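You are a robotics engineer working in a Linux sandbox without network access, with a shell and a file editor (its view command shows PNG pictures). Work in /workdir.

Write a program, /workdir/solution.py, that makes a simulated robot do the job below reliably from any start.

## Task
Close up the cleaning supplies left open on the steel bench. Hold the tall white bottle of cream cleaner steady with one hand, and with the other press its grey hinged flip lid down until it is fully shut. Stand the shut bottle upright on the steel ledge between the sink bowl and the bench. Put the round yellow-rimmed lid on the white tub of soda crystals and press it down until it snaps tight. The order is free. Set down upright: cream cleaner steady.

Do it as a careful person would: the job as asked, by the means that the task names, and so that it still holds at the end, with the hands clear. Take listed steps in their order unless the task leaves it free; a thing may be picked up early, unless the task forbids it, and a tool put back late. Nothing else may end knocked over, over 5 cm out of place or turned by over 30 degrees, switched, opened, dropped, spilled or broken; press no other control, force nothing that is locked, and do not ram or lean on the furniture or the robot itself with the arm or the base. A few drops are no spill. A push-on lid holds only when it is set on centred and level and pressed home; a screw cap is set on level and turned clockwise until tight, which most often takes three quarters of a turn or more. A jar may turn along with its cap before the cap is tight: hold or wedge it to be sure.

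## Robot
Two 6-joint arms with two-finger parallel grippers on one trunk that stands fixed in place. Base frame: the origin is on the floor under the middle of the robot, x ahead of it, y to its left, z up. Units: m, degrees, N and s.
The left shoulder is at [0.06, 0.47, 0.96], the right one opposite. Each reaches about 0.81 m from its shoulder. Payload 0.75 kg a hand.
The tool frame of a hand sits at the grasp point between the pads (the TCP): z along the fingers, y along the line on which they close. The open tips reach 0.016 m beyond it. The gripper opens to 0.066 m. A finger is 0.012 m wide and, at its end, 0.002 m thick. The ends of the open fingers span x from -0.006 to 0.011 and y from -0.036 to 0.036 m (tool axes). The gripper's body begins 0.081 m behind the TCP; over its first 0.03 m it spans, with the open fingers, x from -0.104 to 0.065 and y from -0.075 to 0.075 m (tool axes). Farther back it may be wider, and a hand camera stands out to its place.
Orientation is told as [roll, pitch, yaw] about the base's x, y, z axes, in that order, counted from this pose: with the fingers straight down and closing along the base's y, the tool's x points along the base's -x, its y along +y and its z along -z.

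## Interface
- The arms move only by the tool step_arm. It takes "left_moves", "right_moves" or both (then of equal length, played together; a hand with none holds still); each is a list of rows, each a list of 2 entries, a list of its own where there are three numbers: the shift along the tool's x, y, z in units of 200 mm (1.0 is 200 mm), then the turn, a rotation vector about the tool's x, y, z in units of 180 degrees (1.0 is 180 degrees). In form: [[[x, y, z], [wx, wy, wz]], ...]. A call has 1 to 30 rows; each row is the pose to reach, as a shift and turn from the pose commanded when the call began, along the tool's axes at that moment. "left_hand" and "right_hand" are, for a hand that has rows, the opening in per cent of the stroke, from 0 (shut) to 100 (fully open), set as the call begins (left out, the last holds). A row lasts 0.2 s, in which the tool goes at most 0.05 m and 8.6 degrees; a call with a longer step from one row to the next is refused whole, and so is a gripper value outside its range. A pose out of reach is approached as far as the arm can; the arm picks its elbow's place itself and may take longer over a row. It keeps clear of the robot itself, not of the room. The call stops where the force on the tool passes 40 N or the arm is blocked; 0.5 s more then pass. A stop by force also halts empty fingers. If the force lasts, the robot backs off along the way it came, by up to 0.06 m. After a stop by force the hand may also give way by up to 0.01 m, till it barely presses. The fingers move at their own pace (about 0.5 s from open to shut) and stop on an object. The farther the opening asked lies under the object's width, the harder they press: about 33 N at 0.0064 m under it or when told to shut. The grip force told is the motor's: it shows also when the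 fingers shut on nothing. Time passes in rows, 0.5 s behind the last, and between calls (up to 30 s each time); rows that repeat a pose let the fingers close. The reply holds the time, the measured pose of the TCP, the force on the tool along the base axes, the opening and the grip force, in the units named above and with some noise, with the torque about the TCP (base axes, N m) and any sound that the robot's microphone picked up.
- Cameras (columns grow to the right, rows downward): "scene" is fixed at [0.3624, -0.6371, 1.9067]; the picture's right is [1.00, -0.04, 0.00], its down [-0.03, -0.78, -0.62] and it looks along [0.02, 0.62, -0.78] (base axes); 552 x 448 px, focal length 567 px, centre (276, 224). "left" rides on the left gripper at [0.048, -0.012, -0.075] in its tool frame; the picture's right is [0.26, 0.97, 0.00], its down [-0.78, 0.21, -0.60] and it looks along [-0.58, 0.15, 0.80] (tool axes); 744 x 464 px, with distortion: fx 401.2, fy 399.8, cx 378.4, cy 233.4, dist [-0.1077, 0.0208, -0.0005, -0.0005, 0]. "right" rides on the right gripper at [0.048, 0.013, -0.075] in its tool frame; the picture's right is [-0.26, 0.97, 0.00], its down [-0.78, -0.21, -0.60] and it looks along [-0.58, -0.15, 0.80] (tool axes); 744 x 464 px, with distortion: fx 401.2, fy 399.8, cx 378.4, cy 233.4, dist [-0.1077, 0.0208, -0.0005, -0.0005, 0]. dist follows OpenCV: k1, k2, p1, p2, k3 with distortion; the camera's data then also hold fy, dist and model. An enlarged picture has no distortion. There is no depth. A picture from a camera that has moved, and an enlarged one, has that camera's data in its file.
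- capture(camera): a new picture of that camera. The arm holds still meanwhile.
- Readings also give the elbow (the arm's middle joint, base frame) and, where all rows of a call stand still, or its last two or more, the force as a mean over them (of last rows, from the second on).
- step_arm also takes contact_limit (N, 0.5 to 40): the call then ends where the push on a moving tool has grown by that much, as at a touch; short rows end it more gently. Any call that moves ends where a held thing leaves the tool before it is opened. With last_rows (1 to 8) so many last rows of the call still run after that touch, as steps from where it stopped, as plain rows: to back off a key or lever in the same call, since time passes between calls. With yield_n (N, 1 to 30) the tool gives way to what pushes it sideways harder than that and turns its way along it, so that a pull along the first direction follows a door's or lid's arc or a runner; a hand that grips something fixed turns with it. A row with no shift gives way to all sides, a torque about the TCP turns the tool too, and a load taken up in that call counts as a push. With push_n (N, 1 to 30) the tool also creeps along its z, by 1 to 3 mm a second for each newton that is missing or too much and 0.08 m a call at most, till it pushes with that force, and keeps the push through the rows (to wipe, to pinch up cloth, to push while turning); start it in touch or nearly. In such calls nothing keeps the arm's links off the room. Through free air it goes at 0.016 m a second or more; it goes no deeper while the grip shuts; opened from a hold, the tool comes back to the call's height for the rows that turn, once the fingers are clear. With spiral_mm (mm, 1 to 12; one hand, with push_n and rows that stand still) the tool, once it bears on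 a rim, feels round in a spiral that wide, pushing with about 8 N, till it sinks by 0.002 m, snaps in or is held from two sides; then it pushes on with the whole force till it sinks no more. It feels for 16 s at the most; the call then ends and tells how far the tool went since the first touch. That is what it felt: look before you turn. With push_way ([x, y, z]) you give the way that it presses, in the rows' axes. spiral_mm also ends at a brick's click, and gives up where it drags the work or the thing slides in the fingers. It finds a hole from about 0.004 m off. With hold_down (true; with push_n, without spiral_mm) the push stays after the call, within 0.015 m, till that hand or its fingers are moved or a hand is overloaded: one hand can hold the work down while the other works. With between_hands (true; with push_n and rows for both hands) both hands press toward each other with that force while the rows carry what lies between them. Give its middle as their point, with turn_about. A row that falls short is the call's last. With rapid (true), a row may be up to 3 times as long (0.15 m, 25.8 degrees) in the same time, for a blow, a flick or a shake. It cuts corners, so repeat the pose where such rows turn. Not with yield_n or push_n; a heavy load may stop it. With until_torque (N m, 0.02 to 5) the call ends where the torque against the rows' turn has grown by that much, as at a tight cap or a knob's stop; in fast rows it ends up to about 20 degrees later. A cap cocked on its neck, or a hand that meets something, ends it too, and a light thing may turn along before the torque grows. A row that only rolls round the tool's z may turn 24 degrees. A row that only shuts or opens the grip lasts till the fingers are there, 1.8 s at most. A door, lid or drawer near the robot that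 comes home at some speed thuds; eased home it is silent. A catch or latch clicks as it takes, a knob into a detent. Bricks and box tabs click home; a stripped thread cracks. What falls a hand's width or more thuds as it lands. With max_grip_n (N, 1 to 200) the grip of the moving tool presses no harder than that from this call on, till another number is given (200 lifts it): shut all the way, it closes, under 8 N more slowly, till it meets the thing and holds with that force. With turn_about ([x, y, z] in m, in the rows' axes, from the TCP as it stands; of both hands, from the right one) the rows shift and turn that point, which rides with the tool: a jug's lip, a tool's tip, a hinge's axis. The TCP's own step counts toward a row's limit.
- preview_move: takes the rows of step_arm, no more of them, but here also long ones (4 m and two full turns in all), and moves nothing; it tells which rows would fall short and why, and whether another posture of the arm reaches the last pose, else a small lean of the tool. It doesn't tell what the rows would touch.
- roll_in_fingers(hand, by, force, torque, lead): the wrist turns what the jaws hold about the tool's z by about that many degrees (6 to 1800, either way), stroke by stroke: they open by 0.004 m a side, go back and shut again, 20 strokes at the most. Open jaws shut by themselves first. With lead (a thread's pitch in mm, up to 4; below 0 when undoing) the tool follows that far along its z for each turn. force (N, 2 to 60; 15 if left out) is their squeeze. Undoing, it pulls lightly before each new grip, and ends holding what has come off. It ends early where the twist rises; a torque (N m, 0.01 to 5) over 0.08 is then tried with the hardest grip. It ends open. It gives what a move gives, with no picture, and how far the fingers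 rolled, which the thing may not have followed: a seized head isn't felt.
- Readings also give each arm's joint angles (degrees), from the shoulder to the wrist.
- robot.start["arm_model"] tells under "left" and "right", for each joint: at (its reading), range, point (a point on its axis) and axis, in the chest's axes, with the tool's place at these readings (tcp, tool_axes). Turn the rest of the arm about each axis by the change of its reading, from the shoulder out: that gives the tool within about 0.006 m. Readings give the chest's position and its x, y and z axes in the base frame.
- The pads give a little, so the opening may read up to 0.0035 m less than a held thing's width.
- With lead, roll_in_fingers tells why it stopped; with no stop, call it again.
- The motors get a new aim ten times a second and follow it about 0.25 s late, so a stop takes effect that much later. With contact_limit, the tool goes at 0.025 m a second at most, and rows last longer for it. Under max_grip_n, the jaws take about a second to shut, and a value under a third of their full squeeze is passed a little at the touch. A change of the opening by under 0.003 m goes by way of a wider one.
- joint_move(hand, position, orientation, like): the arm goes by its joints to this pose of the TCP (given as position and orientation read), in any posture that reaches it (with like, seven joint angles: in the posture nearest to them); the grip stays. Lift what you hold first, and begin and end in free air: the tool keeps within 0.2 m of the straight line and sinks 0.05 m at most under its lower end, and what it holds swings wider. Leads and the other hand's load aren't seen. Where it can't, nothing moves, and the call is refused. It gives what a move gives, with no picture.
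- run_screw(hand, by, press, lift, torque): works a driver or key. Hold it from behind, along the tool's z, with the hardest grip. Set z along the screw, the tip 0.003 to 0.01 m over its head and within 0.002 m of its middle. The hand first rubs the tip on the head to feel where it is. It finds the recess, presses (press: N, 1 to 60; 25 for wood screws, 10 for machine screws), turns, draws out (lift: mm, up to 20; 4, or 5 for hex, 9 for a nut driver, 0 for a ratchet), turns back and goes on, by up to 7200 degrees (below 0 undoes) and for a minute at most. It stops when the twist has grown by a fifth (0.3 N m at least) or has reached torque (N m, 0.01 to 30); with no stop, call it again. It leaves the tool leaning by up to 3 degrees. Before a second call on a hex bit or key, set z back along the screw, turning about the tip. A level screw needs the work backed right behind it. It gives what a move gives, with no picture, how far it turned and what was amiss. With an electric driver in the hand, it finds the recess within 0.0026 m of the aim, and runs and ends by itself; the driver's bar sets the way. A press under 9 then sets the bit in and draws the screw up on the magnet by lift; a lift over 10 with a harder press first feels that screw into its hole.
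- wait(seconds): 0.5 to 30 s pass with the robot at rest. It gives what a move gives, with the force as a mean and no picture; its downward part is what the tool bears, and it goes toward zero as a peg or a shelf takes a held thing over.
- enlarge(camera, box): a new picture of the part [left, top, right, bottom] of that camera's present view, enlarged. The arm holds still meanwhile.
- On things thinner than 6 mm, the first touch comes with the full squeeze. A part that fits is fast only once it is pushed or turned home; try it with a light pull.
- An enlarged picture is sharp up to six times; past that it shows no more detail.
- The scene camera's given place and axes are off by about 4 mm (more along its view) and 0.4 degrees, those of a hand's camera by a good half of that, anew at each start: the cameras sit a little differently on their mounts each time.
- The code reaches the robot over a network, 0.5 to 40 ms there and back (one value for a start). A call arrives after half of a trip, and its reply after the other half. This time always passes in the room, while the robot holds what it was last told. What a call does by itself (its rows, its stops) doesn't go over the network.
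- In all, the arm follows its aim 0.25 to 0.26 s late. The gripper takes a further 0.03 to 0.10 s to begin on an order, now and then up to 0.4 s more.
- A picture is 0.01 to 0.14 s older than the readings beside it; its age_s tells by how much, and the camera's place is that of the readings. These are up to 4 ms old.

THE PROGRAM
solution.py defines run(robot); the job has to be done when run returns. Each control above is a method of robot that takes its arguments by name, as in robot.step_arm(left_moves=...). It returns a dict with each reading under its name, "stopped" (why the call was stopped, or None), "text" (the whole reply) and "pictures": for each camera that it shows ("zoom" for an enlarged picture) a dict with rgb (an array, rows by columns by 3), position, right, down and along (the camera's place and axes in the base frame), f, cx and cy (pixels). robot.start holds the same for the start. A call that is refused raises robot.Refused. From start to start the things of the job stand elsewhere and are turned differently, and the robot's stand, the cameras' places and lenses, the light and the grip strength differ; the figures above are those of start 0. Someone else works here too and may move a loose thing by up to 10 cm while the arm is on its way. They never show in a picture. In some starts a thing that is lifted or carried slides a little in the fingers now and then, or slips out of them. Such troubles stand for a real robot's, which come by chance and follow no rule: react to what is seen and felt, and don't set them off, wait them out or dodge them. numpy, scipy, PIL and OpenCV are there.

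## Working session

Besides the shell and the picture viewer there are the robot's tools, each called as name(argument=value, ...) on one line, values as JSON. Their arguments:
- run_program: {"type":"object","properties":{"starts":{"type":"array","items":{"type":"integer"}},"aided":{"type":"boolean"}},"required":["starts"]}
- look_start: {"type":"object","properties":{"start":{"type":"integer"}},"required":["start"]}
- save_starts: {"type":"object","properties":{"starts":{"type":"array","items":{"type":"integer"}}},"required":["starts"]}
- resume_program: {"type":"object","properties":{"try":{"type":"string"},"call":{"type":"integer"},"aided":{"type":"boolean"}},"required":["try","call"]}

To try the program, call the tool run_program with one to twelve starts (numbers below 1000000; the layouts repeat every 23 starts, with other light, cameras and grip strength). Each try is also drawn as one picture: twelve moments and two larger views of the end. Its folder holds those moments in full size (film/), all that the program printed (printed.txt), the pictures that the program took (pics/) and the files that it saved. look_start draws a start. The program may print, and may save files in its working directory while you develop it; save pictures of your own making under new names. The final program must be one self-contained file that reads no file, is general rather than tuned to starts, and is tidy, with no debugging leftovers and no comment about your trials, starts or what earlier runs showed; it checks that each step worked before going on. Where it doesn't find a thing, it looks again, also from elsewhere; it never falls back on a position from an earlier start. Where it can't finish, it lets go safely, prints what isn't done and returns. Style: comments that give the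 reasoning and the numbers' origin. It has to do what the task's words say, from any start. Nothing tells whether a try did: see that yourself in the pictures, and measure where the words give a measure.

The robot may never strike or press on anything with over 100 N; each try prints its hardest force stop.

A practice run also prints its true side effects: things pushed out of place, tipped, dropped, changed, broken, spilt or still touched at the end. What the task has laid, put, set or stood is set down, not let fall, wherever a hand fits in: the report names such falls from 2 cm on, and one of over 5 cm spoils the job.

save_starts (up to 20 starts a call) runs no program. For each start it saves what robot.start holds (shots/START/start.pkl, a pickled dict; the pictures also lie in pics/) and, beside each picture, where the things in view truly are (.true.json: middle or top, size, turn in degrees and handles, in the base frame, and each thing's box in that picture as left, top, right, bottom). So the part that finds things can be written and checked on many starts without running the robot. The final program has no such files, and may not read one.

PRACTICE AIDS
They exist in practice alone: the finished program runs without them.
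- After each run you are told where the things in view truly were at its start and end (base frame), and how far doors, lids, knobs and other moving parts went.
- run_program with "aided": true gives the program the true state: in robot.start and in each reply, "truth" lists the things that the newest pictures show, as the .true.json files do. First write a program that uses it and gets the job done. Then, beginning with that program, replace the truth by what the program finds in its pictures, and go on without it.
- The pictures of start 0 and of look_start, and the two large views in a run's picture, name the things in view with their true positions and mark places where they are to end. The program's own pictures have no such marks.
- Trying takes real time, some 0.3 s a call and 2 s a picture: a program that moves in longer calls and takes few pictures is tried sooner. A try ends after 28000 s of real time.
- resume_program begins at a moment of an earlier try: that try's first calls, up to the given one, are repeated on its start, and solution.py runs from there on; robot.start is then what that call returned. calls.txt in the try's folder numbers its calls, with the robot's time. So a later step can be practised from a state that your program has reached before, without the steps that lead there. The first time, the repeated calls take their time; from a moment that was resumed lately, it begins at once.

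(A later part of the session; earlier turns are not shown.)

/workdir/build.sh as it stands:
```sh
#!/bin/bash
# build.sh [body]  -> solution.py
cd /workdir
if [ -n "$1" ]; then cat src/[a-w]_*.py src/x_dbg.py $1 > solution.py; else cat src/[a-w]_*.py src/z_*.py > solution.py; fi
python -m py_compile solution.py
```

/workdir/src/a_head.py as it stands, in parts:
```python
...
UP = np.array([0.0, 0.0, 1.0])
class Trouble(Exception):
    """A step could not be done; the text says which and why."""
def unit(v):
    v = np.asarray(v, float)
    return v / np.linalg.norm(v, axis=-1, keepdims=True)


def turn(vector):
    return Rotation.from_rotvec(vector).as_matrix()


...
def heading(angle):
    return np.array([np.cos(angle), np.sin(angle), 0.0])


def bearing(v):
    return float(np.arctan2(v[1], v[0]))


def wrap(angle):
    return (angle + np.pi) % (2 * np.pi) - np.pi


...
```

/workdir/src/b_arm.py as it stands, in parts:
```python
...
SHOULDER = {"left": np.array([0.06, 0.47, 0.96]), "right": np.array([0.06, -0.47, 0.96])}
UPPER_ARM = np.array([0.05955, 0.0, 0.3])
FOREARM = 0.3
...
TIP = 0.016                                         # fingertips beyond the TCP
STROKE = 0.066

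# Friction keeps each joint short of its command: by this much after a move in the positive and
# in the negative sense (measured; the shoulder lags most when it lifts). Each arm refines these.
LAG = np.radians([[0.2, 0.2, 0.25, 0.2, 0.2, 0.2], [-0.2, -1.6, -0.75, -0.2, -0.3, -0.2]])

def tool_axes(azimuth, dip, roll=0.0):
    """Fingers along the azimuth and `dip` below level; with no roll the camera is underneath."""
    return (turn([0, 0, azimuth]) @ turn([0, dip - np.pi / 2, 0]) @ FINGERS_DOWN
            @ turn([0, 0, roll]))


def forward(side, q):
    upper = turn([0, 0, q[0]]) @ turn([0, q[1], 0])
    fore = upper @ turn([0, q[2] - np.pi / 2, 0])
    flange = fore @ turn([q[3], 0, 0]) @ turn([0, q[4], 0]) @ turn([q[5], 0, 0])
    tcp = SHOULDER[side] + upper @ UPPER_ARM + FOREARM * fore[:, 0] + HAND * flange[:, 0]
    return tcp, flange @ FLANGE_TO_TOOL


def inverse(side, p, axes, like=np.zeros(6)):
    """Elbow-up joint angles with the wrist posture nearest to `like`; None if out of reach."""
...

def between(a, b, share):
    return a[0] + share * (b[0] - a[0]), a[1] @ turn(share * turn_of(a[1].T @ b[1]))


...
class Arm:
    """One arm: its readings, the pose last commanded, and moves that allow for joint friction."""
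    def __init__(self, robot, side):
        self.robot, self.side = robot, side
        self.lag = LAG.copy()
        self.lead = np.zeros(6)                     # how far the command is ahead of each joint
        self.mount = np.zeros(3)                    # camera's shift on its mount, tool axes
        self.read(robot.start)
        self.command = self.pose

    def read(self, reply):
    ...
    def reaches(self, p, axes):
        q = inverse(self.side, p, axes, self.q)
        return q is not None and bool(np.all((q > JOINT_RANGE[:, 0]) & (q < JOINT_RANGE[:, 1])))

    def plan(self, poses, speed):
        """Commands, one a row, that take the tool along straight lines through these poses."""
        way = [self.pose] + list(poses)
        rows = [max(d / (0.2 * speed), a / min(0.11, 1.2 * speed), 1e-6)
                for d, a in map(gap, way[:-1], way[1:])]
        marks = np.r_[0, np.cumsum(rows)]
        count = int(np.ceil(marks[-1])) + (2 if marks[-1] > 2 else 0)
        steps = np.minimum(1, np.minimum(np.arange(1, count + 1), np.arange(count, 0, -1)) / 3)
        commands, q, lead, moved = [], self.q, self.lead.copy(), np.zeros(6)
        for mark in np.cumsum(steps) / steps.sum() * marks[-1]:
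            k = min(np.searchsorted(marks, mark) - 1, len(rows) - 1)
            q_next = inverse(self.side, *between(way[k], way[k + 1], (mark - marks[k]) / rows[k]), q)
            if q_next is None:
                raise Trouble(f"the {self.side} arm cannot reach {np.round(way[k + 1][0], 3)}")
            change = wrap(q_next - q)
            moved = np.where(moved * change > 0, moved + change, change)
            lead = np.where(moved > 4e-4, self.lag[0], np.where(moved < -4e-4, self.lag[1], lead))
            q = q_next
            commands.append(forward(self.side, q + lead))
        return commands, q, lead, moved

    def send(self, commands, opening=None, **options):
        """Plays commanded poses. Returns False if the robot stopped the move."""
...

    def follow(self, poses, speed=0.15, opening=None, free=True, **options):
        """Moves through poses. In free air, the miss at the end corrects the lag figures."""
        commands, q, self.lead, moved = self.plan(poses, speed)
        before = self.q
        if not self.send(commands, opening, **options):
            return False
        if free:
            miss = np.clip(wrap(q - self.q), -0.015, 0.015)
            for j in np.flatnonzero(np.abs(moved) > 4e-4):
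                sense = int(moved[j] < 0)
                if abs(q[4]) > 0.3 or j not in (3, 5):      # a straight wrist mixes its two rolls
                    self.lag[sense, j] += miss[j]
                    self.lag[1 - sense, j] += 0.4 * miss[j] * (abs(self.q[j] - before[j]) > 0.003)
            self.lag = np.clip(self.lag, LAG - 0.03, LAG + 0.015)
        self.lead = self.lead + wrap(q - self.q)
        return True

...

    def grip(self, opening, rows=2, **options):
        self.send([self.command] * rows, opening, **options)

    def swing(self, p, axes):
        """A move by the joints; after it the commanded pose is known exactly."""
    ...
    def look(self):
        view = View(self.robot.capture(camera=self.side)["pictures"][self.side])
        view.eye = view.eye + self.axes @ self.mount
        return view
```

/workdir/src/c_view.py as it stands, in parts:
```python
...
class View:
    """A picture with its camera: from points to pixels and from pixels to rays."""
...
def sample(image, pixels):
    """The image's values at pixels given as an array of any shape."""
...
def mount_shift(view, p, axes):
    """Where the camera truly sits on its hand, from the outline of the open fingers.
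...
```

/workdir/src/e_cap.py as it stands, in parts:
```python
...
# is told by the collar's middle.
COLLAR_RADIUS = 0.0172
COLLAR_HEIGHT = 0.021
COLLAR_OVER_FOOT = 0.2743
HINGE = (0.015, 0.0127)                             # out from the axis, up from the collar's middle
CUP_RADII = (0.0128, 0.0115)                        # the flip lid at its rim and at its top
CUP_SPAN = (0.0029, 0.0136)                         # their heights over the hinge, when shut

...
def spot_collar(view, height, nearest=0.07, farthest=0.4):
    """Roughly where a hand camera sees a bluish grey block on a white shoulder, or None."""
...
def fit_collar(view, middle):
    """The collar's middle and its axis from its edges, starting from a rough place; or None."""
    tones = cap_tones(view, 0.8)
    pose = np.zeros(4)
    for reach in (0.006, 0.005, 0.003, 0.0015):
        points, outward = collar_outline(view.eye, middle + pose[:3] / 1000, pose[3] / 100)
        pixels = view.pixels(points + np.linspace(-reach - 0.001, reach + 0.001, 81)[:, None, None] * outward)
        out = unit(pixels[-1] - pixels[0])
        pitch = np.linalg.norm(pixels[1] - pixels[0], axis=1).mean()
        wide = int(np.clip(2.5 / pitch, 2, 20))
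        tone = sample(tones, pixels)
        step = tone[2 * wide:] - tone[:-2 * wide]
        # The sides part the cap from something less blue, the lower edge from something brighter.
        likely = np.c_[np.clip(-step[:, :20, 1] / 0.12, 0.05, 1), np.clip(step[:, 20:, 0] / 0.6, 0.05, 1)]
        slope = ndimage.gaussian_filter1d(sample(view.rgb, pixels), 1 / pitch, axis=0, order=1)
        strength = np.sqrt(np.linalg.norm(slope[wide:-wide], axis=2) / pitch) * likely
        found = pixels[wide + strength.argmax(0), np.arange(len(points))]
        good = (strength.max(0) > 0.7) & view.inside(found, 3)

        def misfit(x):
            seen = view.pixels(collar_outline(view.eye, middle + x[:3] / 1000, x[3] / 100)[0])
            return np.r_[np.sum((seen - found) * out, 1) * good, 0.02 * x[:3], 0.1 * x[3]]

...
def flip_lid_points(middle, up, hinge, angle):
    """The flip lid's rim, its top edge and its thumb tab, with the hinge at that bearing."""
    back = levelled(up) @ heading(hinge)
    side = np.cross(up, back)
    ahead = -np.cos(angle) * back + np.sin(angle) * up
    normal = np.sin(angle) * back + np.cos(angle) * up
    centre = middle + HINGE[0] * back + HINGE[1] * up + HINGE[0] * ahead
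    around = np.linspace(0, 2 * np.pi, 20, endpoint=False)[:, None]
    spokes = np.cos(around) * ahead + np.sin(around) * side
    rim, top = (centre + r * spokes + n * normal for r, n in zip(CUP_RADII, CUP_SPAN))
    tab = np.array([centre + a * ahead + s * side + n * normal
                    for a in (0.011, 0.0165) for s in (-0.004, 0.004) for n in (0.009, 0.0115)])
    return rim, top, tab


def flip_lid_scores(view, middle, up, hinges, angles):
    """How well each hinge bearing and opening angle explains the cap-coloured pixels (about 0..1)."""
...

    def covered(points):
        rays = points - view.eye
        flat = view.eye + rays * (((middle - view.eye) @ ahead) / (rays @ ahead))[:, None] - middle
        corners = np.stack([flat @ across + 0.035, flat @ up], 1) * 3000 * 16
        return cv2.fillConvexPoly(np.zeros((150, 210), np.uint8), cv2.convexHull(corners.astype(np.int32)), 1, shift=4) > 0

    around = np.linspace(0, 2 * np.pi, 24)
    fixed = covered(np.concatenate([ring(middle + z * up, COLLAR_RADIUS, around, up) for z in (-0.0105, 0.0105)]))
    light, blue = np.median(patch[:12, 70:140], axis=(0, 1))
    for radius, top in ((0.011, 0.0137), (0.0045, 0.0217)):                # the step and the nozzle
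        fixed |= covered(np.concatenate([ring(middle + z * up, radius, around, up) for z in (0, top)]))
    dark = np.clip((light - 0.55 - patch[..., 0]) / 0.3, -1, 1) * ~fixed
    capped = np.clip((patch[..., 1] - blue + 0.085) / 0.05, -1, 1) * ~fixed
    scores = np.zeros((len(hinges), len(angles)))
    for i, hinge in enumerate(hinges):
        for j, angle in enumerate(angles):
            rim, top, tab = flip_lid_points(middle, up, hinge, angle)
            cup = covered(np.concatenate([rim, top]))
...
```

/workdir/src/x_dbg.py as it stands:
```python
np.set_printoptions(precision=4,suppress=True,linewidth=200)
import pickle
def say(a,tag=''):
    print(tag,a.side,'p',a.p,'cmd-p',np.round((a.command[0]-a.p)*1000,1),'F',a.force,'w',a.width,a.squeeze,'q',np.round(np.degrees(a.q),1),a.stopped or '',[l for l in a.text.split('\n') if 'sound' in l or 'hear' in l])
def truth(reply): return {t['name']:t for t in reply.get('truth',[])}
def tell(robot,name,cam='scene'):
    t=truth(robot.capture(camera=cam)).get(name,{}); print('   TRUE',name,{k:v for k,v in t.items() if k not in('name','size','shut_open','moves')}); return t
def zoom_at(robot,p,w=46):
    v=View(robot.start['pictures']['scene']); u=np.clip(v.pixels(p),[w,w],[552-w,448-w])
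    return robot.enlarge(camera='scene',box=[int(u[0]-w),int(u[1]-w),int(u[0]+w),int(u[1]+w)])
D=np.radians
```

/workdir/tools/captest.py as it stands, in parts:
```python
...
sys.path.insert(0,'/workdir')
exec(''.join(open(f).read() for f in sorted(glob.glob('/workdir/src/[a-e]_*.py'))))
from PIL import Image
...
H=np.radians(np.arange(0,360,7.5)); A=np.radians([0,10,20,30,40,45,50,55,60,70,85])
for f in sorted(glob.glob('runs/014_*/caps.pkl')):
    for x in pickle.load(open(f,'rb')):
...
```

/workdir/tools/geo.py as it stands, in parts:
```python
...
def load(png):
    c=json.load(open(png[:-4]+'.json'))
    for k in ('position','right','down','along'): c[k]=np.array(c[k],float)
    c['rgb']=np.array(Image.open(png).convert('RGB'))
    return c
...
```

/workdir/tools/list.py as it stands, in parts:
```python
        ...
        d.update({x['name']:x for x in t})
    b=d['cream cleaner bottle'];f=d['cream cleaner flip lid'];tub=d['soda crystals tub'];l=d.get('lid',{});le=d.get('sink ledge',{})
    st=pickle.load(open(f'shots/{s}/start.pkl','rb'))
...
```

View /workdir/view/m.png

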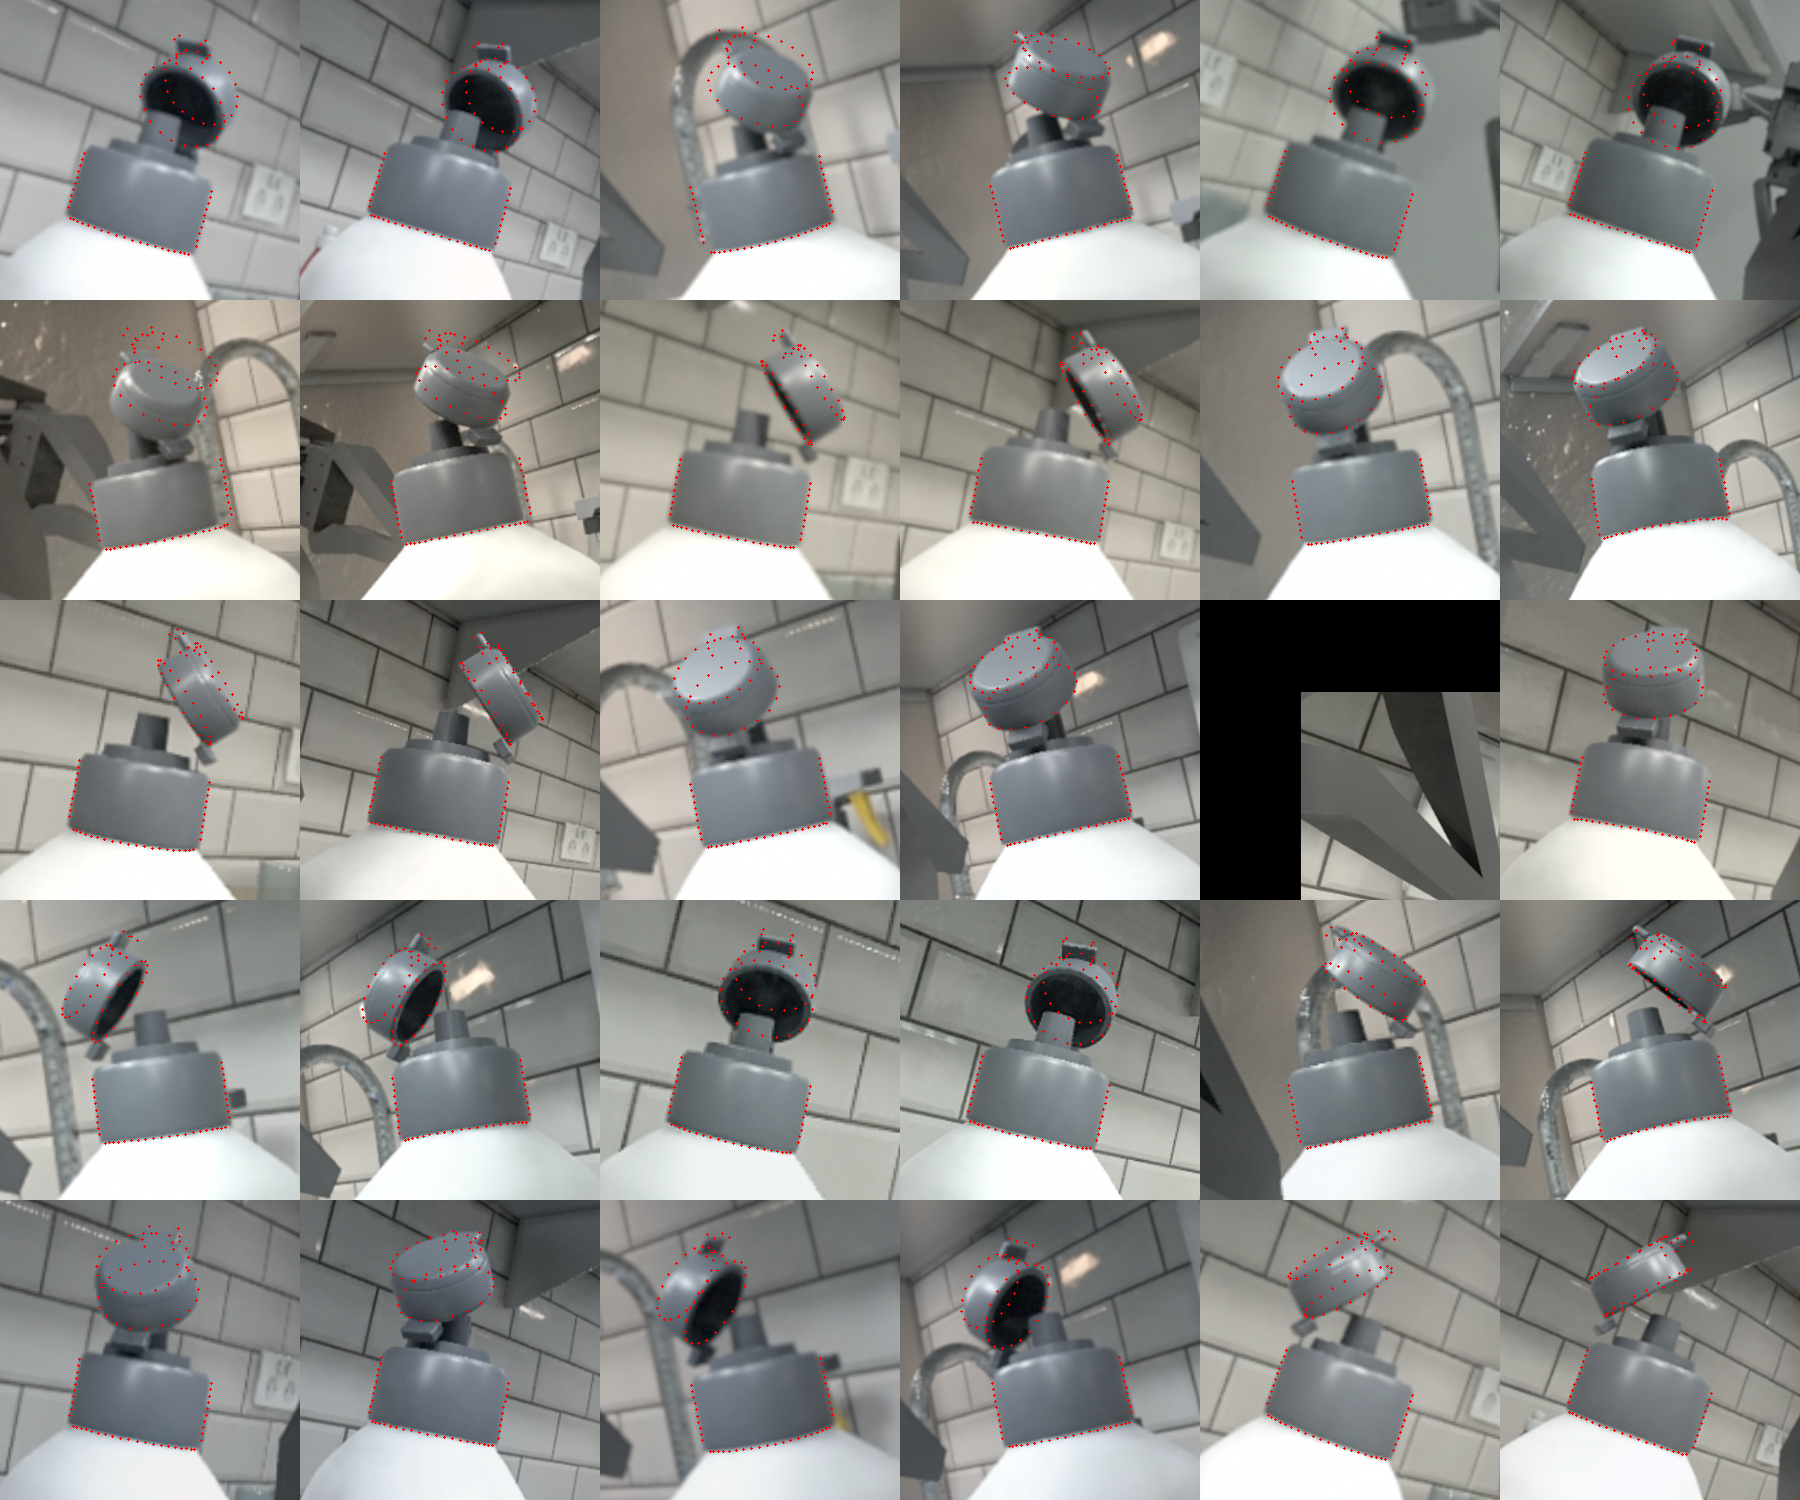

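```bash
cd /workdir && python - <<'EOF'
s=open('src/e_cap.py').read()
s=s.replace("""        slope = ndimage.gaussian_filter1d(sample(view.rgb, pixels), 1 / pitch""","""        # The tap may stand right behind a side: a true side has the white shoulder under it.
        for side in (0, 10) if reach < 0.006 else ():
            under = points[side] - (0.1 * COLLAR_HEIGHT + 0.0015) * UP + (offsets[:, None] - 0.001) * outward[side]
            light = sample(tones, view.pixels(under))[wide:-wide, 0]
            likely[:, side:side + 10] *= np.clip(1 + (np.minimum.accumulate(light) - light[0]) / 0.5, 0.1, 1)[:, None]
        slope = ndimage.gaussian_filter1d(sample(view.rgb, pixels), 1 / pitch""")
s=s.replace("""        pixels = view.pixels(points + np.linspace(-reach - 0.001, reach + 0.001, 81)[:, None, None] * outward)""","""        offsets = np.linspace(-reach - 0.001, reach + 0.001, 81)
        pixels = view.pixels(points + offsets[:, None, None] * outward)""")
s=s.replace("for reach in (0.006, 0.005, 0.003, 0.0015):","for reach in (0.006, 0.0059, 0.0059, 0.003, 0.0015):")
open('src/e_cap.py','w').write(s)
EOF
python tools/captest.py | grep right | cut -c1-130
```

```text
start1/ right d 237 spot [ 7.3 14.  -2.5] err [ 6.3  9.2 -1.8] lean 0.8 hinge err 4 ang 50 score 0.85 other 0.76 t 0.44 0.11 0.22
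start1/ right d 157 spot [ 9.6 15.7 -1.2] err [ 3.   8.5 -1.1] lean 1.4 hinge err 4 ang 50 score 0.89 other 0.72 t 0.89 0.08 0.25
start12 right d 253 spot [-11.1 -19.9   0.5] err [ 8.  14.4  5.7] lean 1.8 hinge err -4 ang 50 score 1.09 other 0.90 t 0.62 0.07 0
start12 right d 168 spot [-5.9 -6.4  0.7] err [6.2 9.3 2.9] lean 1.9 hinge err -4 ang 50 score 0.94 other 0.77 t 0.56 0.08 0.25
start14 right d 232 spot [10.5 17.7 -0.7] err [ 0.7  4.5 14.9] lean 3.1 hinge err 1 ang 50 score 1.04 other 0.83 t 0.46 0.08 0.23
start14 right d 152 spot [4.4 6.2 1.4] err [ 1.6 -2.4 14.8] lean 3.1 hinge err 1 ang 50 score 1.15 other 0.74 t 0.81 0.07 0.23
start17 right d 261 spot [29.9 30.6 -3.8] err [ 5.6 11.3  7.5] lean 1.2 hinge err -6 ang 50 score 0.99 other 0.79 t 0.78 0.08 0.22
start17 right d 150 spot [-4.1 -2.6  0.6] err [-2.9  8.6  5.2] lean 0.2 hinge err 2 ang 50 score 1.13 other 0.76 t 0.50 0.08 0.23
start18 right d 235 spot [-3.6 -2.1  0.5] err [11.9  1.7  7.5] lean 5.2 hinge err 1 ang 50 score 0.72 other 0.49 t 0.46 0.07 0.22
start18 right d 156 spot [13.7 14.2  0.2] err [ 8.8 -2.   7. ] lean 4.4 hinge err -7 ang 50 score 0.92 other 0.70 t 0.46 0.08 0.24
start3/ right d 223 spot [13.5 26.2 -1.9] err [ 5.2  7.9 16. ] lean 0.3 hinge err 8 ang 50 score 0.56 other 0.23 t 0.49 0.08 0.23
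start3/ right d 161 spot [ 8.6 11.5  1.6] err [ 4.7  6.4 14.4] lean 1.2 hinge err 1 ang 50 score 0.59 other 0.25 t 0.88 0.08 0.23
start4/ right d 236 spot [27.3 29.7 -9.8] err [15.4  0.5 -9.6] lean 1.2 hinge err -1 ang 50 score 0.77 other 0.57 t 0.81 0.09 0.21
start4/ right d 159 spot [10.4 12.1 -1.6] err [13.1  0.3 -5.1] lean 1.5 hinge err -1 ang 50 score 0.92 other 0.79 t 0.56 0.07 0.23
start5/ right d 210 spot [-0.6  1.  -1.2] err [ 3.8 -2.5  7.7] lean 3.9 hinge err -6 ang 50 score 1.03 other 0.68 t 0.45 0.08 0.24
start5/ right d 147 spot [ 7.5 10.6  0.1] err [ 6.  -3.4  6. ] lean 2.8 hinge err -6 ang 50 score 1.12 other 0.76 t 0.51 0.07 0.25
start7/ right d 229 spot [15.2 18.4 -4.1] err [5. 5. 2.] lean 1.6 hinge err -1 ang 50 score 1.03 other 0.86 t 0.48 0.09 0.24
start7/ right d 156 spot [ 1.7  3.5 -1.4] err [3.1 4.1 2. ] lean 1.4 hinge err -1 ang 50 score 1.13 other 0.85 t 0.82 0.07 0.24
start9/ right d 260 spot [29.6 30.9 -7.7] err [  6.3   2.1 -12. ] lean 0.4 hinge err -7 ang 45 score 0.79 other 0.67 t 0.85 0.08 0
start9/ right d 155 spot [ 1.3  5.3 -2.6] err [  1.8   5.3 -10.6] lean 0.5 hinge err 0 ang 50 score 0.83 other 0.78 t 0.57 0.07 0.
```

```bash
cd /workdir && cat > /tmp/b.py <<'EOF'
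import sys,glob,pickle,time
sys.path.insert(0,'tools'); import geo
exec(''.join(open(f).read() for f in sorted(glob.glob('/workdir/src/[a-e]_*.py'))))
print(np.mean([np.linalg.norm(np.subtract(geo.truth(s)['cream cleaner flip lid']['pivot'],geo.truth(s)['cream cleaner bottle']['centre'])[:2]) for s in range(23)]))
r=[]
for f in sorted(glob.glob('runs/014_*/caps.pkl')):
    for x in pickle.load(open(f,'rb')):
        v=View(x['pic']); c=spot_collar(v,1.163); q=None if c is None else fit_collar(v,c)
        if q is not None: r.append((np.linalg.norm(q[0]-v.eye),np.linalg.norm(x['C']-v.eye),q[0][2]))
r=np.array(r); print(np.polyfit(r[:,1],r[:,0],1),(r[:,0]/r[:,1]).mean(),np.std(r[:,0]-r[:,1]*(r[:,0]/r[:,1]).mean()),r[:,2].mean())
EOF
python /tmp/b.py
```

```text
0.015032825370016023
[1.04332579e+00 2.14427326e-04] 1.0445246827866528 0.004011030376451176 1.1630352706249996
```

```bash
cd /workdir && sed -i 's/COLLAR_RADIUS = 0.0172/COLLAR_RADIUS = 0.0165/; s/COLLAR_HEIGHT = 0.021/COLLAR_HEIGHT = 0.020/' src/e_cap.py && python /tmp/fitdims.py && python /tmp/b.py
```

```text
[12.13 12.37 11.11  2.46 12.8 ] -0.11333104223012924
[12.12 12.36 11.09  2.45 12.82] -0.11332342773675919
0.015032825370016023
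[9.99179918e-01 4.32132271e-04] 1.0015904803896603 0.0038459379393190516 1.1629247255501272
```

```bash
cd /workdir && python - <<'EOF'
s=open('src/e_cap.py').read()
s=s.replace("COLLAR_OVER_FOOT = 0.2743","COLLAR_OVER_FOOT = 0.275").replace("HINGE = (0.015, 0.0127)","HINGE = (0.015, 0.0121)").replace("CUP_RADII = (0.0128, 0.0115)","CUP_RADII = (0.0124, 0.0111)").replace("CUP_SPAN = (0.0029, 0.0136)","CUP_SPAN = (0.0025, 0.0128)")
s=s.replace("for z in (-0.0105, 0.0105)","for z in (-0.01, 0.01)").replace("((0.011, 0.0137), (0.0045, 0.0217))","((0.0105, 0.013), (0.0043, 0.021))").replace("for n in (0.009, 0.0115)","for n in (0.0085, 0.011)").replace("for a in (0.011, 0.0165)","for a in (0.011, 0.016)")
open('src/e_cap.py','w').write(s)
EOF
cat > /tmp/body.py <<'EOF'
def run(robot):
    rng=np.random.default_rng(int(abs(robot.start['pictures']['scene']['position'][0])*1e4))
    out=[]
    for side,sg in (('left',1),('right',-1)):
        a=Arm(robot,side)
        a.swing(SHOULDER[side]+[0.35,0,0.22],tool_axes(0,D(45)))
        n=0
        while n<16:
            az=sg*D(rng.uniform(-15,15)); r=rng.uniform(0.25,0.66); z=rng.uniform(0.14,0.3)
            p=SHOULDER[side]+r*heading(az)+z*UP; R=tool_axes(az+D(rng.uniform(-15,15)),D(rng.uniform(15,85)),D(rng.uniform(-20,20)))
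            if not a.reaches(p,R) or abs(inverse(side,p,R,a.q)[4])<0.35: continue
            n+=1
            q=inverse(side,p,R,a.q)
            for k in range(4):
                if k: q=q+rng.choice([-1,1],6)*D([2,4,3,3,3,3])
                to=forward(side,q)
                if not a.reaches(*to) or to[0][2]<1.06: break
                q0=inverse(side,*a.command,a.q); qm=a.q
                m=max(3,int(np.abs(q-q0).max()/(0.08 if k==0 else 0.02)))
                a.send([forward(side,q0+(q-q0)*(0.5-0.5*np.cos(np.pi*(i+1)/m))) for i in range(m)])
                out.append((side,k,q,a.q,qm,a.force))
    pickle.dump(out,open('lag.pkl','wb'))
EOF
./build.sh /tmp/body.py
```

```text
(no output)
```

run_program(starts=[0,5,17], aided=true)

```text
start 0: the program ran to its end; ended at 196 s after 126 calls; force stops 0; side effects: none; picture: runs/015_start0/film.png
truly, at the start (base frame, m): cream cleaner bottle middle [0.472, -0.05, 1.036], turned -175.0 degrees; cream cleaner flip lid middle [0.48, -0.059, 1.193], turned to 50.0 degrees (shut 0.0, open 165.0); sink ledge top [0.69, 0.245, 0.88], turned -90.0 degrees; soda crystals tub middle [0.53, -0.15, 0.942], turned -90.0 degrees; lid middle [0.47, -0.28, 0.893], turned -90.0 degrees; teaspoon middle [0.63, -0.585, 0.895], turned -88.0 degrees
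truly, at the end (base frame, m): cream cleaner bottle middle [0.472, -0.05, 1.036], turned -175.0 degrees; cream cleaner flip lid middle [0.48, -0.059, 1.193], turned to 50.0 degrees (shut 0.0, open 165.0); sink ledge top [0.69, 0.245, 0.88], turned -90.0 degrees; soda crystals tub middle [0.53, -0.15, 0.942], turned -90.0 degrees; tap spout middle [0.879, 0.62, 1.199], turned to 0.0 degrees (shut -55.0, open 55.0); dish brush middle [0.678, -0.48, 0.908], turned 86.0 degrees; teaspoon middle [0.63, -0.585, 0.895], turned -88.0 degrees; lid middle [0.47, -0.28, 0.893], turned -90.0 degrees; cereal bowl middle [0.685, -0.73, 0.922], turned -90.0 degrees; ramekin middle [0.745, -0.25, 0.935], turned -90.0 degrees; spray head middle [0.98, 0.457, 1.023], turned -80.0 degrees; tap lever middle [0.9, 0.538, 0.979], turned to 0.0 degrees (shut 0.0, open 38.0); sponge middle [0.84, -0.4, 0.904]; spoon middle [0.63, -0.13, 0.897], turned -86.0 degrees
truly, parts that move: cream cleaner flip lid turns from 0 (shut) to 165 (open) degrees: 50 at the start, 50 to 50 on the way, 50 at the end; tap spout turns from -55 (shut) to 55 (open) degrees: 0 at the start, 0 to 0 on the way, 0 at the end; tap lever turns from 0 (shut) to 38 (open) degrees: 0 at the start, 0 to 0 on the way, 0 at the end; tap heat knob turns from 0 (shut) to 60 (open) degrees: -0 at the start, -0 to -0 on the way, -0 at the end; top drawer slides from 0 (shut) to 420 (open) mm: 0 at the start, 0 to 0 on the way, 0 at the end; glasswasher start button slides from 0 (shut) to 2 (open) mm: -0 at the start, -0 to -0 on the way, -0 at the end

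start 5: the program ran to its end; ended at 188 s after 128 calls; force stops 0; side effects: none; picture: runs/015_start5/film.png
truly, at the start (base frame, m): cream cleaner bottle middle [0.396, 0.068, 1.036], turned -71.0 degrees; cream cleaner flip lid middle [0.403, 0.078, 1.193], turned to 50.0 degrees (shut 0.0, open 165.0); sink ledge top [0.69, 0.295, 0.88], turned -90.0 degrees; soda crystals tub middle [0.413, -0.092, 0.942], turned -5.0 degrees; lid middle [0.47, -0.23, 0.893], turned -90.0 degrees; teaspoon middle [0.63, -0.535, 0.895], turned -88.0 degrees
truly, at the end (base frame, m): cream cleaner bottle middle [0.396, 0.068, 1.036], turned -71.0 degrees; cream cleaner flip lid middle [0.403, 0.078, 1.193], turned to 50.0 degrees (shut 0.0, open 165.0); sink ledge top [0.69, 0.295, 0.88], turned -90.0 degrees; soda crystals tub middle [0.413, -0.092, 0.942], turned -5.0 degrees; teaspoon middle [0.63, -0.535, 0.895], turned -88.0 degrees; lid middle [0.47, -0.23, 0.893], turned -90.0 degrees; dish brush middle [0.678, -0.43, 0.908], turned 86.0 degrees; cereal bowl middle [0.685, -0.68, 0.922], turned -90.0 degrees
truly, parts that move: cream cleaner flip lid turns from 0 (shut) to 165 (open) degrees: 50 at the start, 50 to 50 on the way, 50 at the end; tap lever turns from 0 (shut) to 38 (open) degrees: 0 at the start, 0 to 0 on the way, 0 at the end; tap heat knob turns from 0 (shut) to 60 (open) degrees: -0 at the start, -0 to -0 on the way, -0 at the end; dish soap dispenser push pad slides from 0 (shut) to 12 (open) mm: -0 at the start, -0 to -0 on the way, -0 at the end; top drawer slides from 0 (shut) to 420 (open) mm: 0 at the start, 0 to 0 on the way, 0 at the end

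start 17: the program ran to its end; ended at 184 s after 123 calls; force stops 0; side effects: none; picture: runs/015_start17/film.png
truly, at the start (base frame, m): cream cleaner bottle middle [0.432, -0.069, 1.036], turned 80.0 degrees; cream cleaner flip lid middle [0.421, -0.075, 1.193], turned to 50.0 degrees (shut 0.0, open 165.0); sink ledge top [0.69, 0.195, 0.88], turned -90.0 degrees; soda crystals tub middle [0.471, -0.201, 0.942], turned 88.0 degrees; lid middle [0.47, -0.33, 0.893], turned -90.0 degrees
truly, at the end (base frame, m): cream cleaner bottle middle [0.432, -0.069, 1.036], turned 80.0 degrees; cream cleaner flip lid middle [0.421, -0.075, 1.193], turned to 50.0 degrees (shut 0.0, open 165.0); sink ledge top [0.69, 0.195, 0.88], turned -90.0 degrees; soda crystals tub middle [0.471, -0.201, 0.942], turned 88.0 degrees; dish brush middle [0.678, -0.53, 0.908], turned 86.0 degrees; lid middle [0.47, -0.33, 0.893], turned -90.0 degrees; ramekin middle [0.745, -0.3, 0.935], turned -90.0 degrees; spoon middle [0.63, -0.18, 0.897], turned -86.0 degrees; sponge middle [0.84, -0.45, 0.904]
truly, parts that move: cream cleaner flip lid turns from 0 (shut) to 165 (open) degrees: 50 at the start, 50 to 50 on the way, 50 at the end; tap spout turns from -55 (shut) to 55 (open) degrees: 0 at the start, 0 to 0 on the way, 0 at the end; tap lever turns from 0 (shut) to 38 (open) degrees: 0 at the start, 0 to 0 on the way, 0 at the end; tap heat knob turns from 0 (shut) to 60 (open) degrees: -0 at the start, -0 to -0 on the way, -0 at the end; top drawer slides from 0 (shut) to 420 (open) mm: 0 at the start, 0 to 0 on the way, 0 at the end; glasswasher start button slides from 0 (shut) to 2 (open) mm: -0 at the start, -0 to -0 on the way, -0 at the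 end
```

```bash
cd /workdir && cat > /tmp/lag.py <<'EOF'
import sys,glob,pickle,time
exec(''.join(open(f).read() for f in sorted(glob.glob('/workdir/src/[a-b]_*.py'))))
np.set_printoptions(precision=2,suppress=True,linewidth=200)
def levers(q):
    upper = turn([0, q[1], 0]); fore = upper @ turn([0, q[2] - np.pi / 2, 0])
    flange = fore @ turn([q[3], 0, 0]) @ turn([0, q[4], 0]) @ turn([q[5], 0, 0])
    e=upper@UPPER_ARM; w=e+FOREARM*fore[:,0]; h=flange[:,0]
    ax4=(fore @ turn([q[3], 0, 0]))[:,1]
    return e[0],fore[0,0],h[0],np.cross(h,-UP)@ax4
ALL=[]
for f in sorted(glob.glob('runs/015_*/lag.pkl')):
  for side in ('left','right'):
    d=[x for x in pickle.load(open(f,'rb')) if x[0]==side]
    Q=np.array([x[2] for x in d]);M=np.array([x[3] for x in d]);M0=np.array([x[4] for x in d]);K=np.array([x[1] for x in d])
    lag=np.degrees(Q-M); mv=np.degrees(M-M0); ALL.append((Q,lag,mv,K))
    print(f[9:16],side,'up',np.array([lag[mv[:,j]>0.3,j].mean() for j in range(6)]),np.array([lag[mv[:,j]>0.3,j].std() for j in range(6)]),'dn',np.array([lag[mv[:,j]<-0.3,j].mean() for j in range(6)]),np.array([lag[mv[:,j]<-0.3,j].std() for j in range(6)]))
Q,lag,mv,K=[np.concatenate([a[i] for a in ALL]) for i in range(4)]
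L=np.array([levers(q) for q in Q])
for j,cols in ((1,[0,1,2]),(2,[1,2]),(4,[3]),(0,[0,1])):
  for s in (1,-1):
    for kk in (K==0,K>0):
        m=(s*mv[:,j]>0.3)&kk; A=np.c_[np.ones(m.sum()),L[m][:,cols]]
        c=np.linalg.lstsq(A,lag[m,j],rcond=None)[0]; print(j,s,m.sum(),c,'res',np.std(A@c-lag[m,j]).round(3),'raw',np.std(lag[m,j]).round(3))
m=mv[:,1]<-0.3; o=np.argsort(L[m,0]); print(np.c_[L[m,0],lag[m,1],mv[m,1]][o][::6].T)
m=mv[:,1]>0.3; o=np.argsort(L[m,0]); print(np.c_[L[m,0],lag[m,1],mv[m,1]][o][::6].T)
EOF
python /tmp/lag.py
```

```text
start0/ left up [ 0.23  0.05 -0.04  0.21  0.17  0.13] [0.13 0.21 0.22 0.16 0.34 0.21] dn [-0.17 -1.77 -0.88 -0.18 -0.35 -0.21] [0.12 0.49 0.34 0.2  0.21 0.22]
start0/ right up [ 0.11 -0.14  0.07  0.23  0.15  0.17] [0.1  0.36 0.12 0.23 0.2  0.27] dn [-0.16 -1.91 -0.62 -0.24 -0.54 -0.26] [0.18 0.66 0.63 0.3  0.31 0.25]
start17 left up [ 0.17  0.11 -0.01  0.13  0.26  0.14] [0.14 0.18 0.23 0.36 0.23 0.29] dn [-0.14 -1.72 -0.91 -0.18 -0.53 -0.09] [0.11 0.44 0.23 0.28 0.19 0.46]
start17 right up [ 0.17  0.13 -0.04  0.16  0.19  0.12] [0.14 0.22 0.19 0.25 0.19 0.3 ] dn [-0.17 -1.61 -0.87 -0.13 -0.41 -0.18] [0.1  0.53 0.16 0.25 0.2  0.23]
start5/ left up [ 0.23 -0.03  0.06  0.07  0.14  0.34] [0.19 0.22 0.25 0.32 0.24 0.31] dn [-0.12 -1.79 -0.75 -0.4  -0.51 -0.1 ] [0.15 0.54 0.37 0.41 0.22 0.36]
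start5/ right up [ 0.11 -0.06  0.14  0.18  0.11  0.28] [0.19 0.24 0.25 0.32 0.26 0.3 ] dn [-0.15 -1.38 -0.7  -0.27 -0.42 -0.25] [0.15 0.43 0.27 0.28 0.22 0.23]
1 1 50 [ 1.23 -0.64 -1.07 -0.24] res 0.216 raw 0.239
1 1 132 [-0.48 -1.82  0.6  -0.07] res 0.19 raw 0.263
1 -1 45 [-0.81 -5.1  -0.87 -0.26] res 0.131 raw 0.478
1 -1 143 [-0.45 -4.97 -1.27 -0.2 ] res 0.2 raw 0.568
2 1 45 [ 0.12 -0.01 -0.07] res 0.22 raw 0.221
2 1 132 [ 0.35 -0.29 -0.09] res 0.223 raw 0.225
2 -1 50 [-0.74 -0.18  0.08] res 0.411 raw 0.411
2 -1 141 [ 1.44 -2.19 -0.19] res 0.353 raw 0.38
4 1 49 [ 0.4  -0.38] res 0.259 raw 0.27
4 1 138 [ 0.29 -0.24] res 0.236 raw 0.242
4 -1 47 [-0.29 -0.22] res 0.219 raw 0.221
4 -1 137 [-0.33 -0.22] res 0.244 raw 0.249
0 1 47 [-0.18 -0.11  0.36] res 0.181 raw 0.182
0 1 137 [ 0.52 -0.28 -0.37] res 0.144 raw 0.148
0 -1 46 [ 0.08 -0.18 -0.23] res 0.144 raw 0.146
0 -1 138 [-0.13 -0.33 -0.02] res 0.132 raw 0.137
[[ -0.22  -0.19  -0.17  -0.15  -0.14  -0.13  -0.12  -0.11  -0.1   -0.09  -0.08  -0.07  -0.06  -0.05  -0.04  -0.03  -0.02  -0.     0.     0.01   0.02   0.03   0.04   0.05   0.06   0.08   0.1    0.13
    0.15   0.16   0.17   0.22]
 [ -0.56  -0.69  -1.04  -1.33  -0.97  -1.28  -1.17  -1.44  -1.29  -1.41  -1.38  -1.55  -1.32  -1.58  -1.35  -1.57  -1.39  -1.75  -1.84  -1.9   -1.85  -1.97  -1.9   -2.05  -2.16  -1.9   -2.17  -2.4
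   -2.52  -2.27  -2.88  -2.67]
 [ -4.33 -43.92  -4.16  -3.82  -2.92  -8.03  -4.22 -29.1   -8.04 -17.76 -45.92 -11.76  -5.95  -2.43 -10.92  -2.31  -2.63  -2.16  -2.23  -2.12  -4.29  -2.03  -2.16  -2.01  -1.92 -12.74  -1.67  -1.49
   -1.56  -1.91  -9.4   -3.11]]
[[-0.19 -0.14 -0.11 -0.08 -0.07 -0.06 -0.05 -0.04 -0.04 -0.03 -0.03 -0.02 -0.01  0.    0.03  0.03  0.04  0.05  0.06  0.07  0.08  0.1   0.11  0.12  0.15  0.15  0.16  0.17  0.18  0.18  0.23]
 [ 0.37  0.58  0.22  0.16  0.13  0.14  0.12  0.23  0.56  0.29  0.21  0.18 -0.02 -0.09 -0.    0.12  0.23  0.05 -0.14 -0.06  0.07 -0.1  -0.24  0.16 -0.03 -0.66 -0.07  0.   -0.64 -0.18 -1.78]
 [ 2.98  2.48  2.5   2.54  2.46  4.55 13.04  2.23  3.76  2.5   2.48  3.99  3.78 17.38  9.05 18.04  3.48 52.3  19.14  1.53 21.84  4.01  2.    3.82 11.87  2.26  1.27  3.98  3.75  4.18  5.65]]
```

```bash
cd /workdir && python - <<'EOF'
s=open('src/b_arm.py').read()
a=s.index("# Friction keeps each joint"); b=s.index("def tool_axes")
s=s[:a].rstrip('\n')+"\n\n\n"+s[b:]
s=s.replace('''def between(a, b, share):''','''def joint_lag(q):
    """How far friction keeps each joint from its command, after a move in the positive sense
    (first row) and in the negative sense. Fitted to free moves, good to 0.2 degrees; the
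    shoulder lags most when it lifts the stretched arm."""
    elbow = (turn([0, q[1], 0]) @ UPPER_ARM)[0]
    lifting = 0.7 + 5.0 * elbow + 1.2 * np.sin(q[1] + q[2])
    return np.radians([[0.17, 0.1 - 1.6 * elbow, 0.03, 0.17, 0.17, 0.18],
                       [-0.15, -lifting, -0.85, -0.2, -0.45, -0.18]])


def between(a, b, share):''')
s=s.replace("        self.lag = LAG.copy()\n","        self.trim = np.zeros((2, 6))                # learnt on top of joint_lag, as under a load\n")
s=s.replace("""            lead = np.where(moved > 4e-4, self.lag[0], np.where(moved < -4e-4, self.lag[1], lead))
            q = q_next
""","""            q = q_next
            lag = joint_lag(q) + self.trim
            lead = np.where(moved > 4e-4, lag[0], np.where(moved < -4e-4, lag[1], lead))
""")
a=s.index("    def follow("); b=s.index("    def grip(")
s=s[:a]+'''    def follow(self, poses, speed=0.15, opening=None, learn=0.0, **options):
        """Moves through poses; `learn` is the share of the miss at the end that goes into the trim."""
        commands, q, self.lead, moved = self.plan(poses, speed)
        if not self.send(commands, opening, **options):
            return False
        miss = wrap(q - self.q)
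        self.lead = self.lead + miss
        for j in np.flatnonzero(np.abs(moved) > 4e-4):
            if abs(q[4]) > 0.2 or j not in (3, 5):          # a straight wrist mixes its two rolls
                self.trim[int(moved[j] < 0), j] += learn * miss[j]
        # Only a load needs much trim, and that upward: a blocked hand must not wind it up.
        self.trim = np.clip(self.trim, np.radians([-0.5, -2.5, -2.5, -2.5, -2.5, -0.5]),
                            np.radians([0.5, 0.5, 0.5, 2.5, 0.5, 0.5]))
        return True

    def move(self, p, axes=None, speed=0.15, opening=None, within=None):
        """Goes straight to a pose in free air; with `within` (m), corrects till it is that near."""
        goal = (np.array(p, float), self.axes if axes is None else axes)
        for attempt in range(4):
            if not self.follow([goal], speed, opening, learn=0.8 if attempt else 0.4):
                raise Trouble(f"the {self.side} arm was stopped: {self.stopped}")
            if within is None or np.linalg.norm(goal[0] - self.p) < within:
                break

'''+s[b:]
open('src/b_arm.py','w').write(s)
EOF
cat > /tmp/b.py <<'EOF'
import sys,glob,pickle,time
exec(''.join(open(f).read() for f in sorted(glob.glob('/workdir/src/[a-e]_*.py'))))
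np.set_printoptions(precision=1,suppress=True,linewidth=200)
for f in sorted(glob.glob('runs/014_*/caps.pkl')):
    r=[mount_shift(View(x['pic']),x['p'],x['axes']) for x in pickle.load(open(f,'rb'))]
    print(f[9:16],*[None if m is None else m*1000 for m in r])
EOF
python /tmp/b.py
cat > /tmp/body.py <<'EOF'
def see(a,guess=None):
    v=a.look()
    r=None if guess is None else fit_collar(v,guess)
    if r is None:
        c=spot_collar(v,1.163); r=None if c is None else fit_collar(v,c)
    print('  see',a.side,None if r is None else (r[0],'tool',np.round(1000*a.axes.T@(r[0]-a.p),1)))
    return v,r
def run(robot):
    T=truth(robot.start); B=np.array(T['cream cleaner bottle']['centre']); F=T['cream cleaner flip lid']
    C=np.array([B[0],B[1],1.163]); h=unit((np.array(F['pivot'])-C)*[1,1,0]); print('C',C,'hinge',np.degrees(bearing(h)))
    l=Arm(robot,'left'); r=Arm(robot,'right')
    H=D(np.arange(0,360,7.5)); A=D([0,5,10,20,30,40,50,60,70,85]); S=0; M={}; RR={}
    for a,sg,dip in ((l,-1,15),(r,1,28)):
        az=sg*max(sg*bearing(C-SHOULDER[a.side]),D(52)); u=heading(az)
        a.swing(C-0.16*u+0.04*UP,tool_axes(az,D(28)))
        m=mount_shift(a.look(),a.p,a.axes); print('mount',m); a.mount=m
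        v,(c,up)=see(a)
        R=tool_axes(az,D(dip)); RR[a.side]=R
        a.move(c-0.06*R[:,2],R); say(a,'near')
        v,(c,up)=see(a,c); S=S+flip_lid_scores(v,c,up,H,A); M[a.side]=c
    i,j=np.unravel_index(S.argmax(),S.shape); back=heading(H[i]); print('hinge',np.degrees(wrap(H[i])),np.degrees(A[j]))
    R=RR['left']; c=M['left']; G=np.array([0.002,0,0.006])
    l.move(c-R@(G+[0,0,0.015]),R,speed=0.08); v,(c,up)=see(l,c)
    l.move(c-R@G,R,speed=0.05,within=0.0015); say(l,'at'); v,(c,up)=see(l,c)
    l.grip(0.0,rows=4); say(l,'grip'); see(l,c); tell(robot,'cream cleaner bottle','left')
    R=RR['right']; top=M['right']+0.0249*UP; tip=R@[0.0081,0,TIP]
    r.move(r.p*[1,1,0]+(top-tip+0.035*UP)*UP,R,opening=0.0)
    r.move(top-tip+0.030*back+0.030*UP,R,speed=0.08,within=0.002); say(r,'start'); l.look()
    r.follow([(top-tip-0.004*back+0.001*UP,R)],0.03); say(r,'swept'); tell(robot,'cream cleaner flip lid','left'); say(l)
    for d in (0.004,0.008,0.012,0.018,0.024):
        r.follow([(top-tip-0.004*back-d*UP,R)],0.02); say(r,'press'); t=tell(robot,'cream cleaner flip lid','left')
        if 'click' in r.text: print(r.text); break
    r.move(top-tip+0.03*UP,R,speed=0.05); r.move(r.p-0.07*R[:,2],R,opening=STROKE); r.look()
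    v,x=see(l,c); say(l); tell(robot,'cream cleaner flip lid','left'); tell(robot,'cream cleaner bottle','left'); zoom_at(robot,C)
EOF
./build.sh /tmp/body.py
```

```text
start1/ [-0.3  0.4 -1.1] [-0.6  0.5 -1. ] [ 0.9 -0.6 -1.6] [ 1.2 -0.5 -1.5]
start12 [-1.6  0.6 -0.9] [-2.   0.2 -0.9] [ 1.1  0.7 -4.8] [ 0.7  1.2 -5.1]
start14 [ 1.9 -0.9 -4.7] [ 2.  -0.7 -4.8] [ 1.6  2.1 -0.6] None
start17 [-2.5 -1.3 -1.3] [-2.2 -1.2 -1.7] [-0.2 -0.7  4.2] [-0.3 -0.7  3.8]
start18 [ 0.9 -3.  -0. ] [ 0.9 -3.3 -0.2] [ 2.7  1.2 -0.8] [ 2.8  1.  -1.8]
start3/ [ 0.9 -1.7 -4.5] [ 1.  -1.8 -4.6] [ 4.   2.3 -2.7] [ 4.5  2.7 -2.7]
start4/ [-2.6 -0.2  0.2] [-2.7 -0.3 -0.1] None [ 2.5 -0.3 -1.9]
start5/ [-2.2  2.3  0.6] [-1.9  2.3  0.5] [-0.4 -1.4  1.6] [-0.3 -1.5  1.6]
start7/ [0.3 1.8 2.4] [0.2 1.8 2.6] [0.9 0.7 2.2] [1.1 0.7 2. ]
start9/ [ 0.  -2.2 -3.4] [-0.2 -2.4 -3.4] [-2.8 -1.2  4.6] [-2.6 -1.1  4.9]
```

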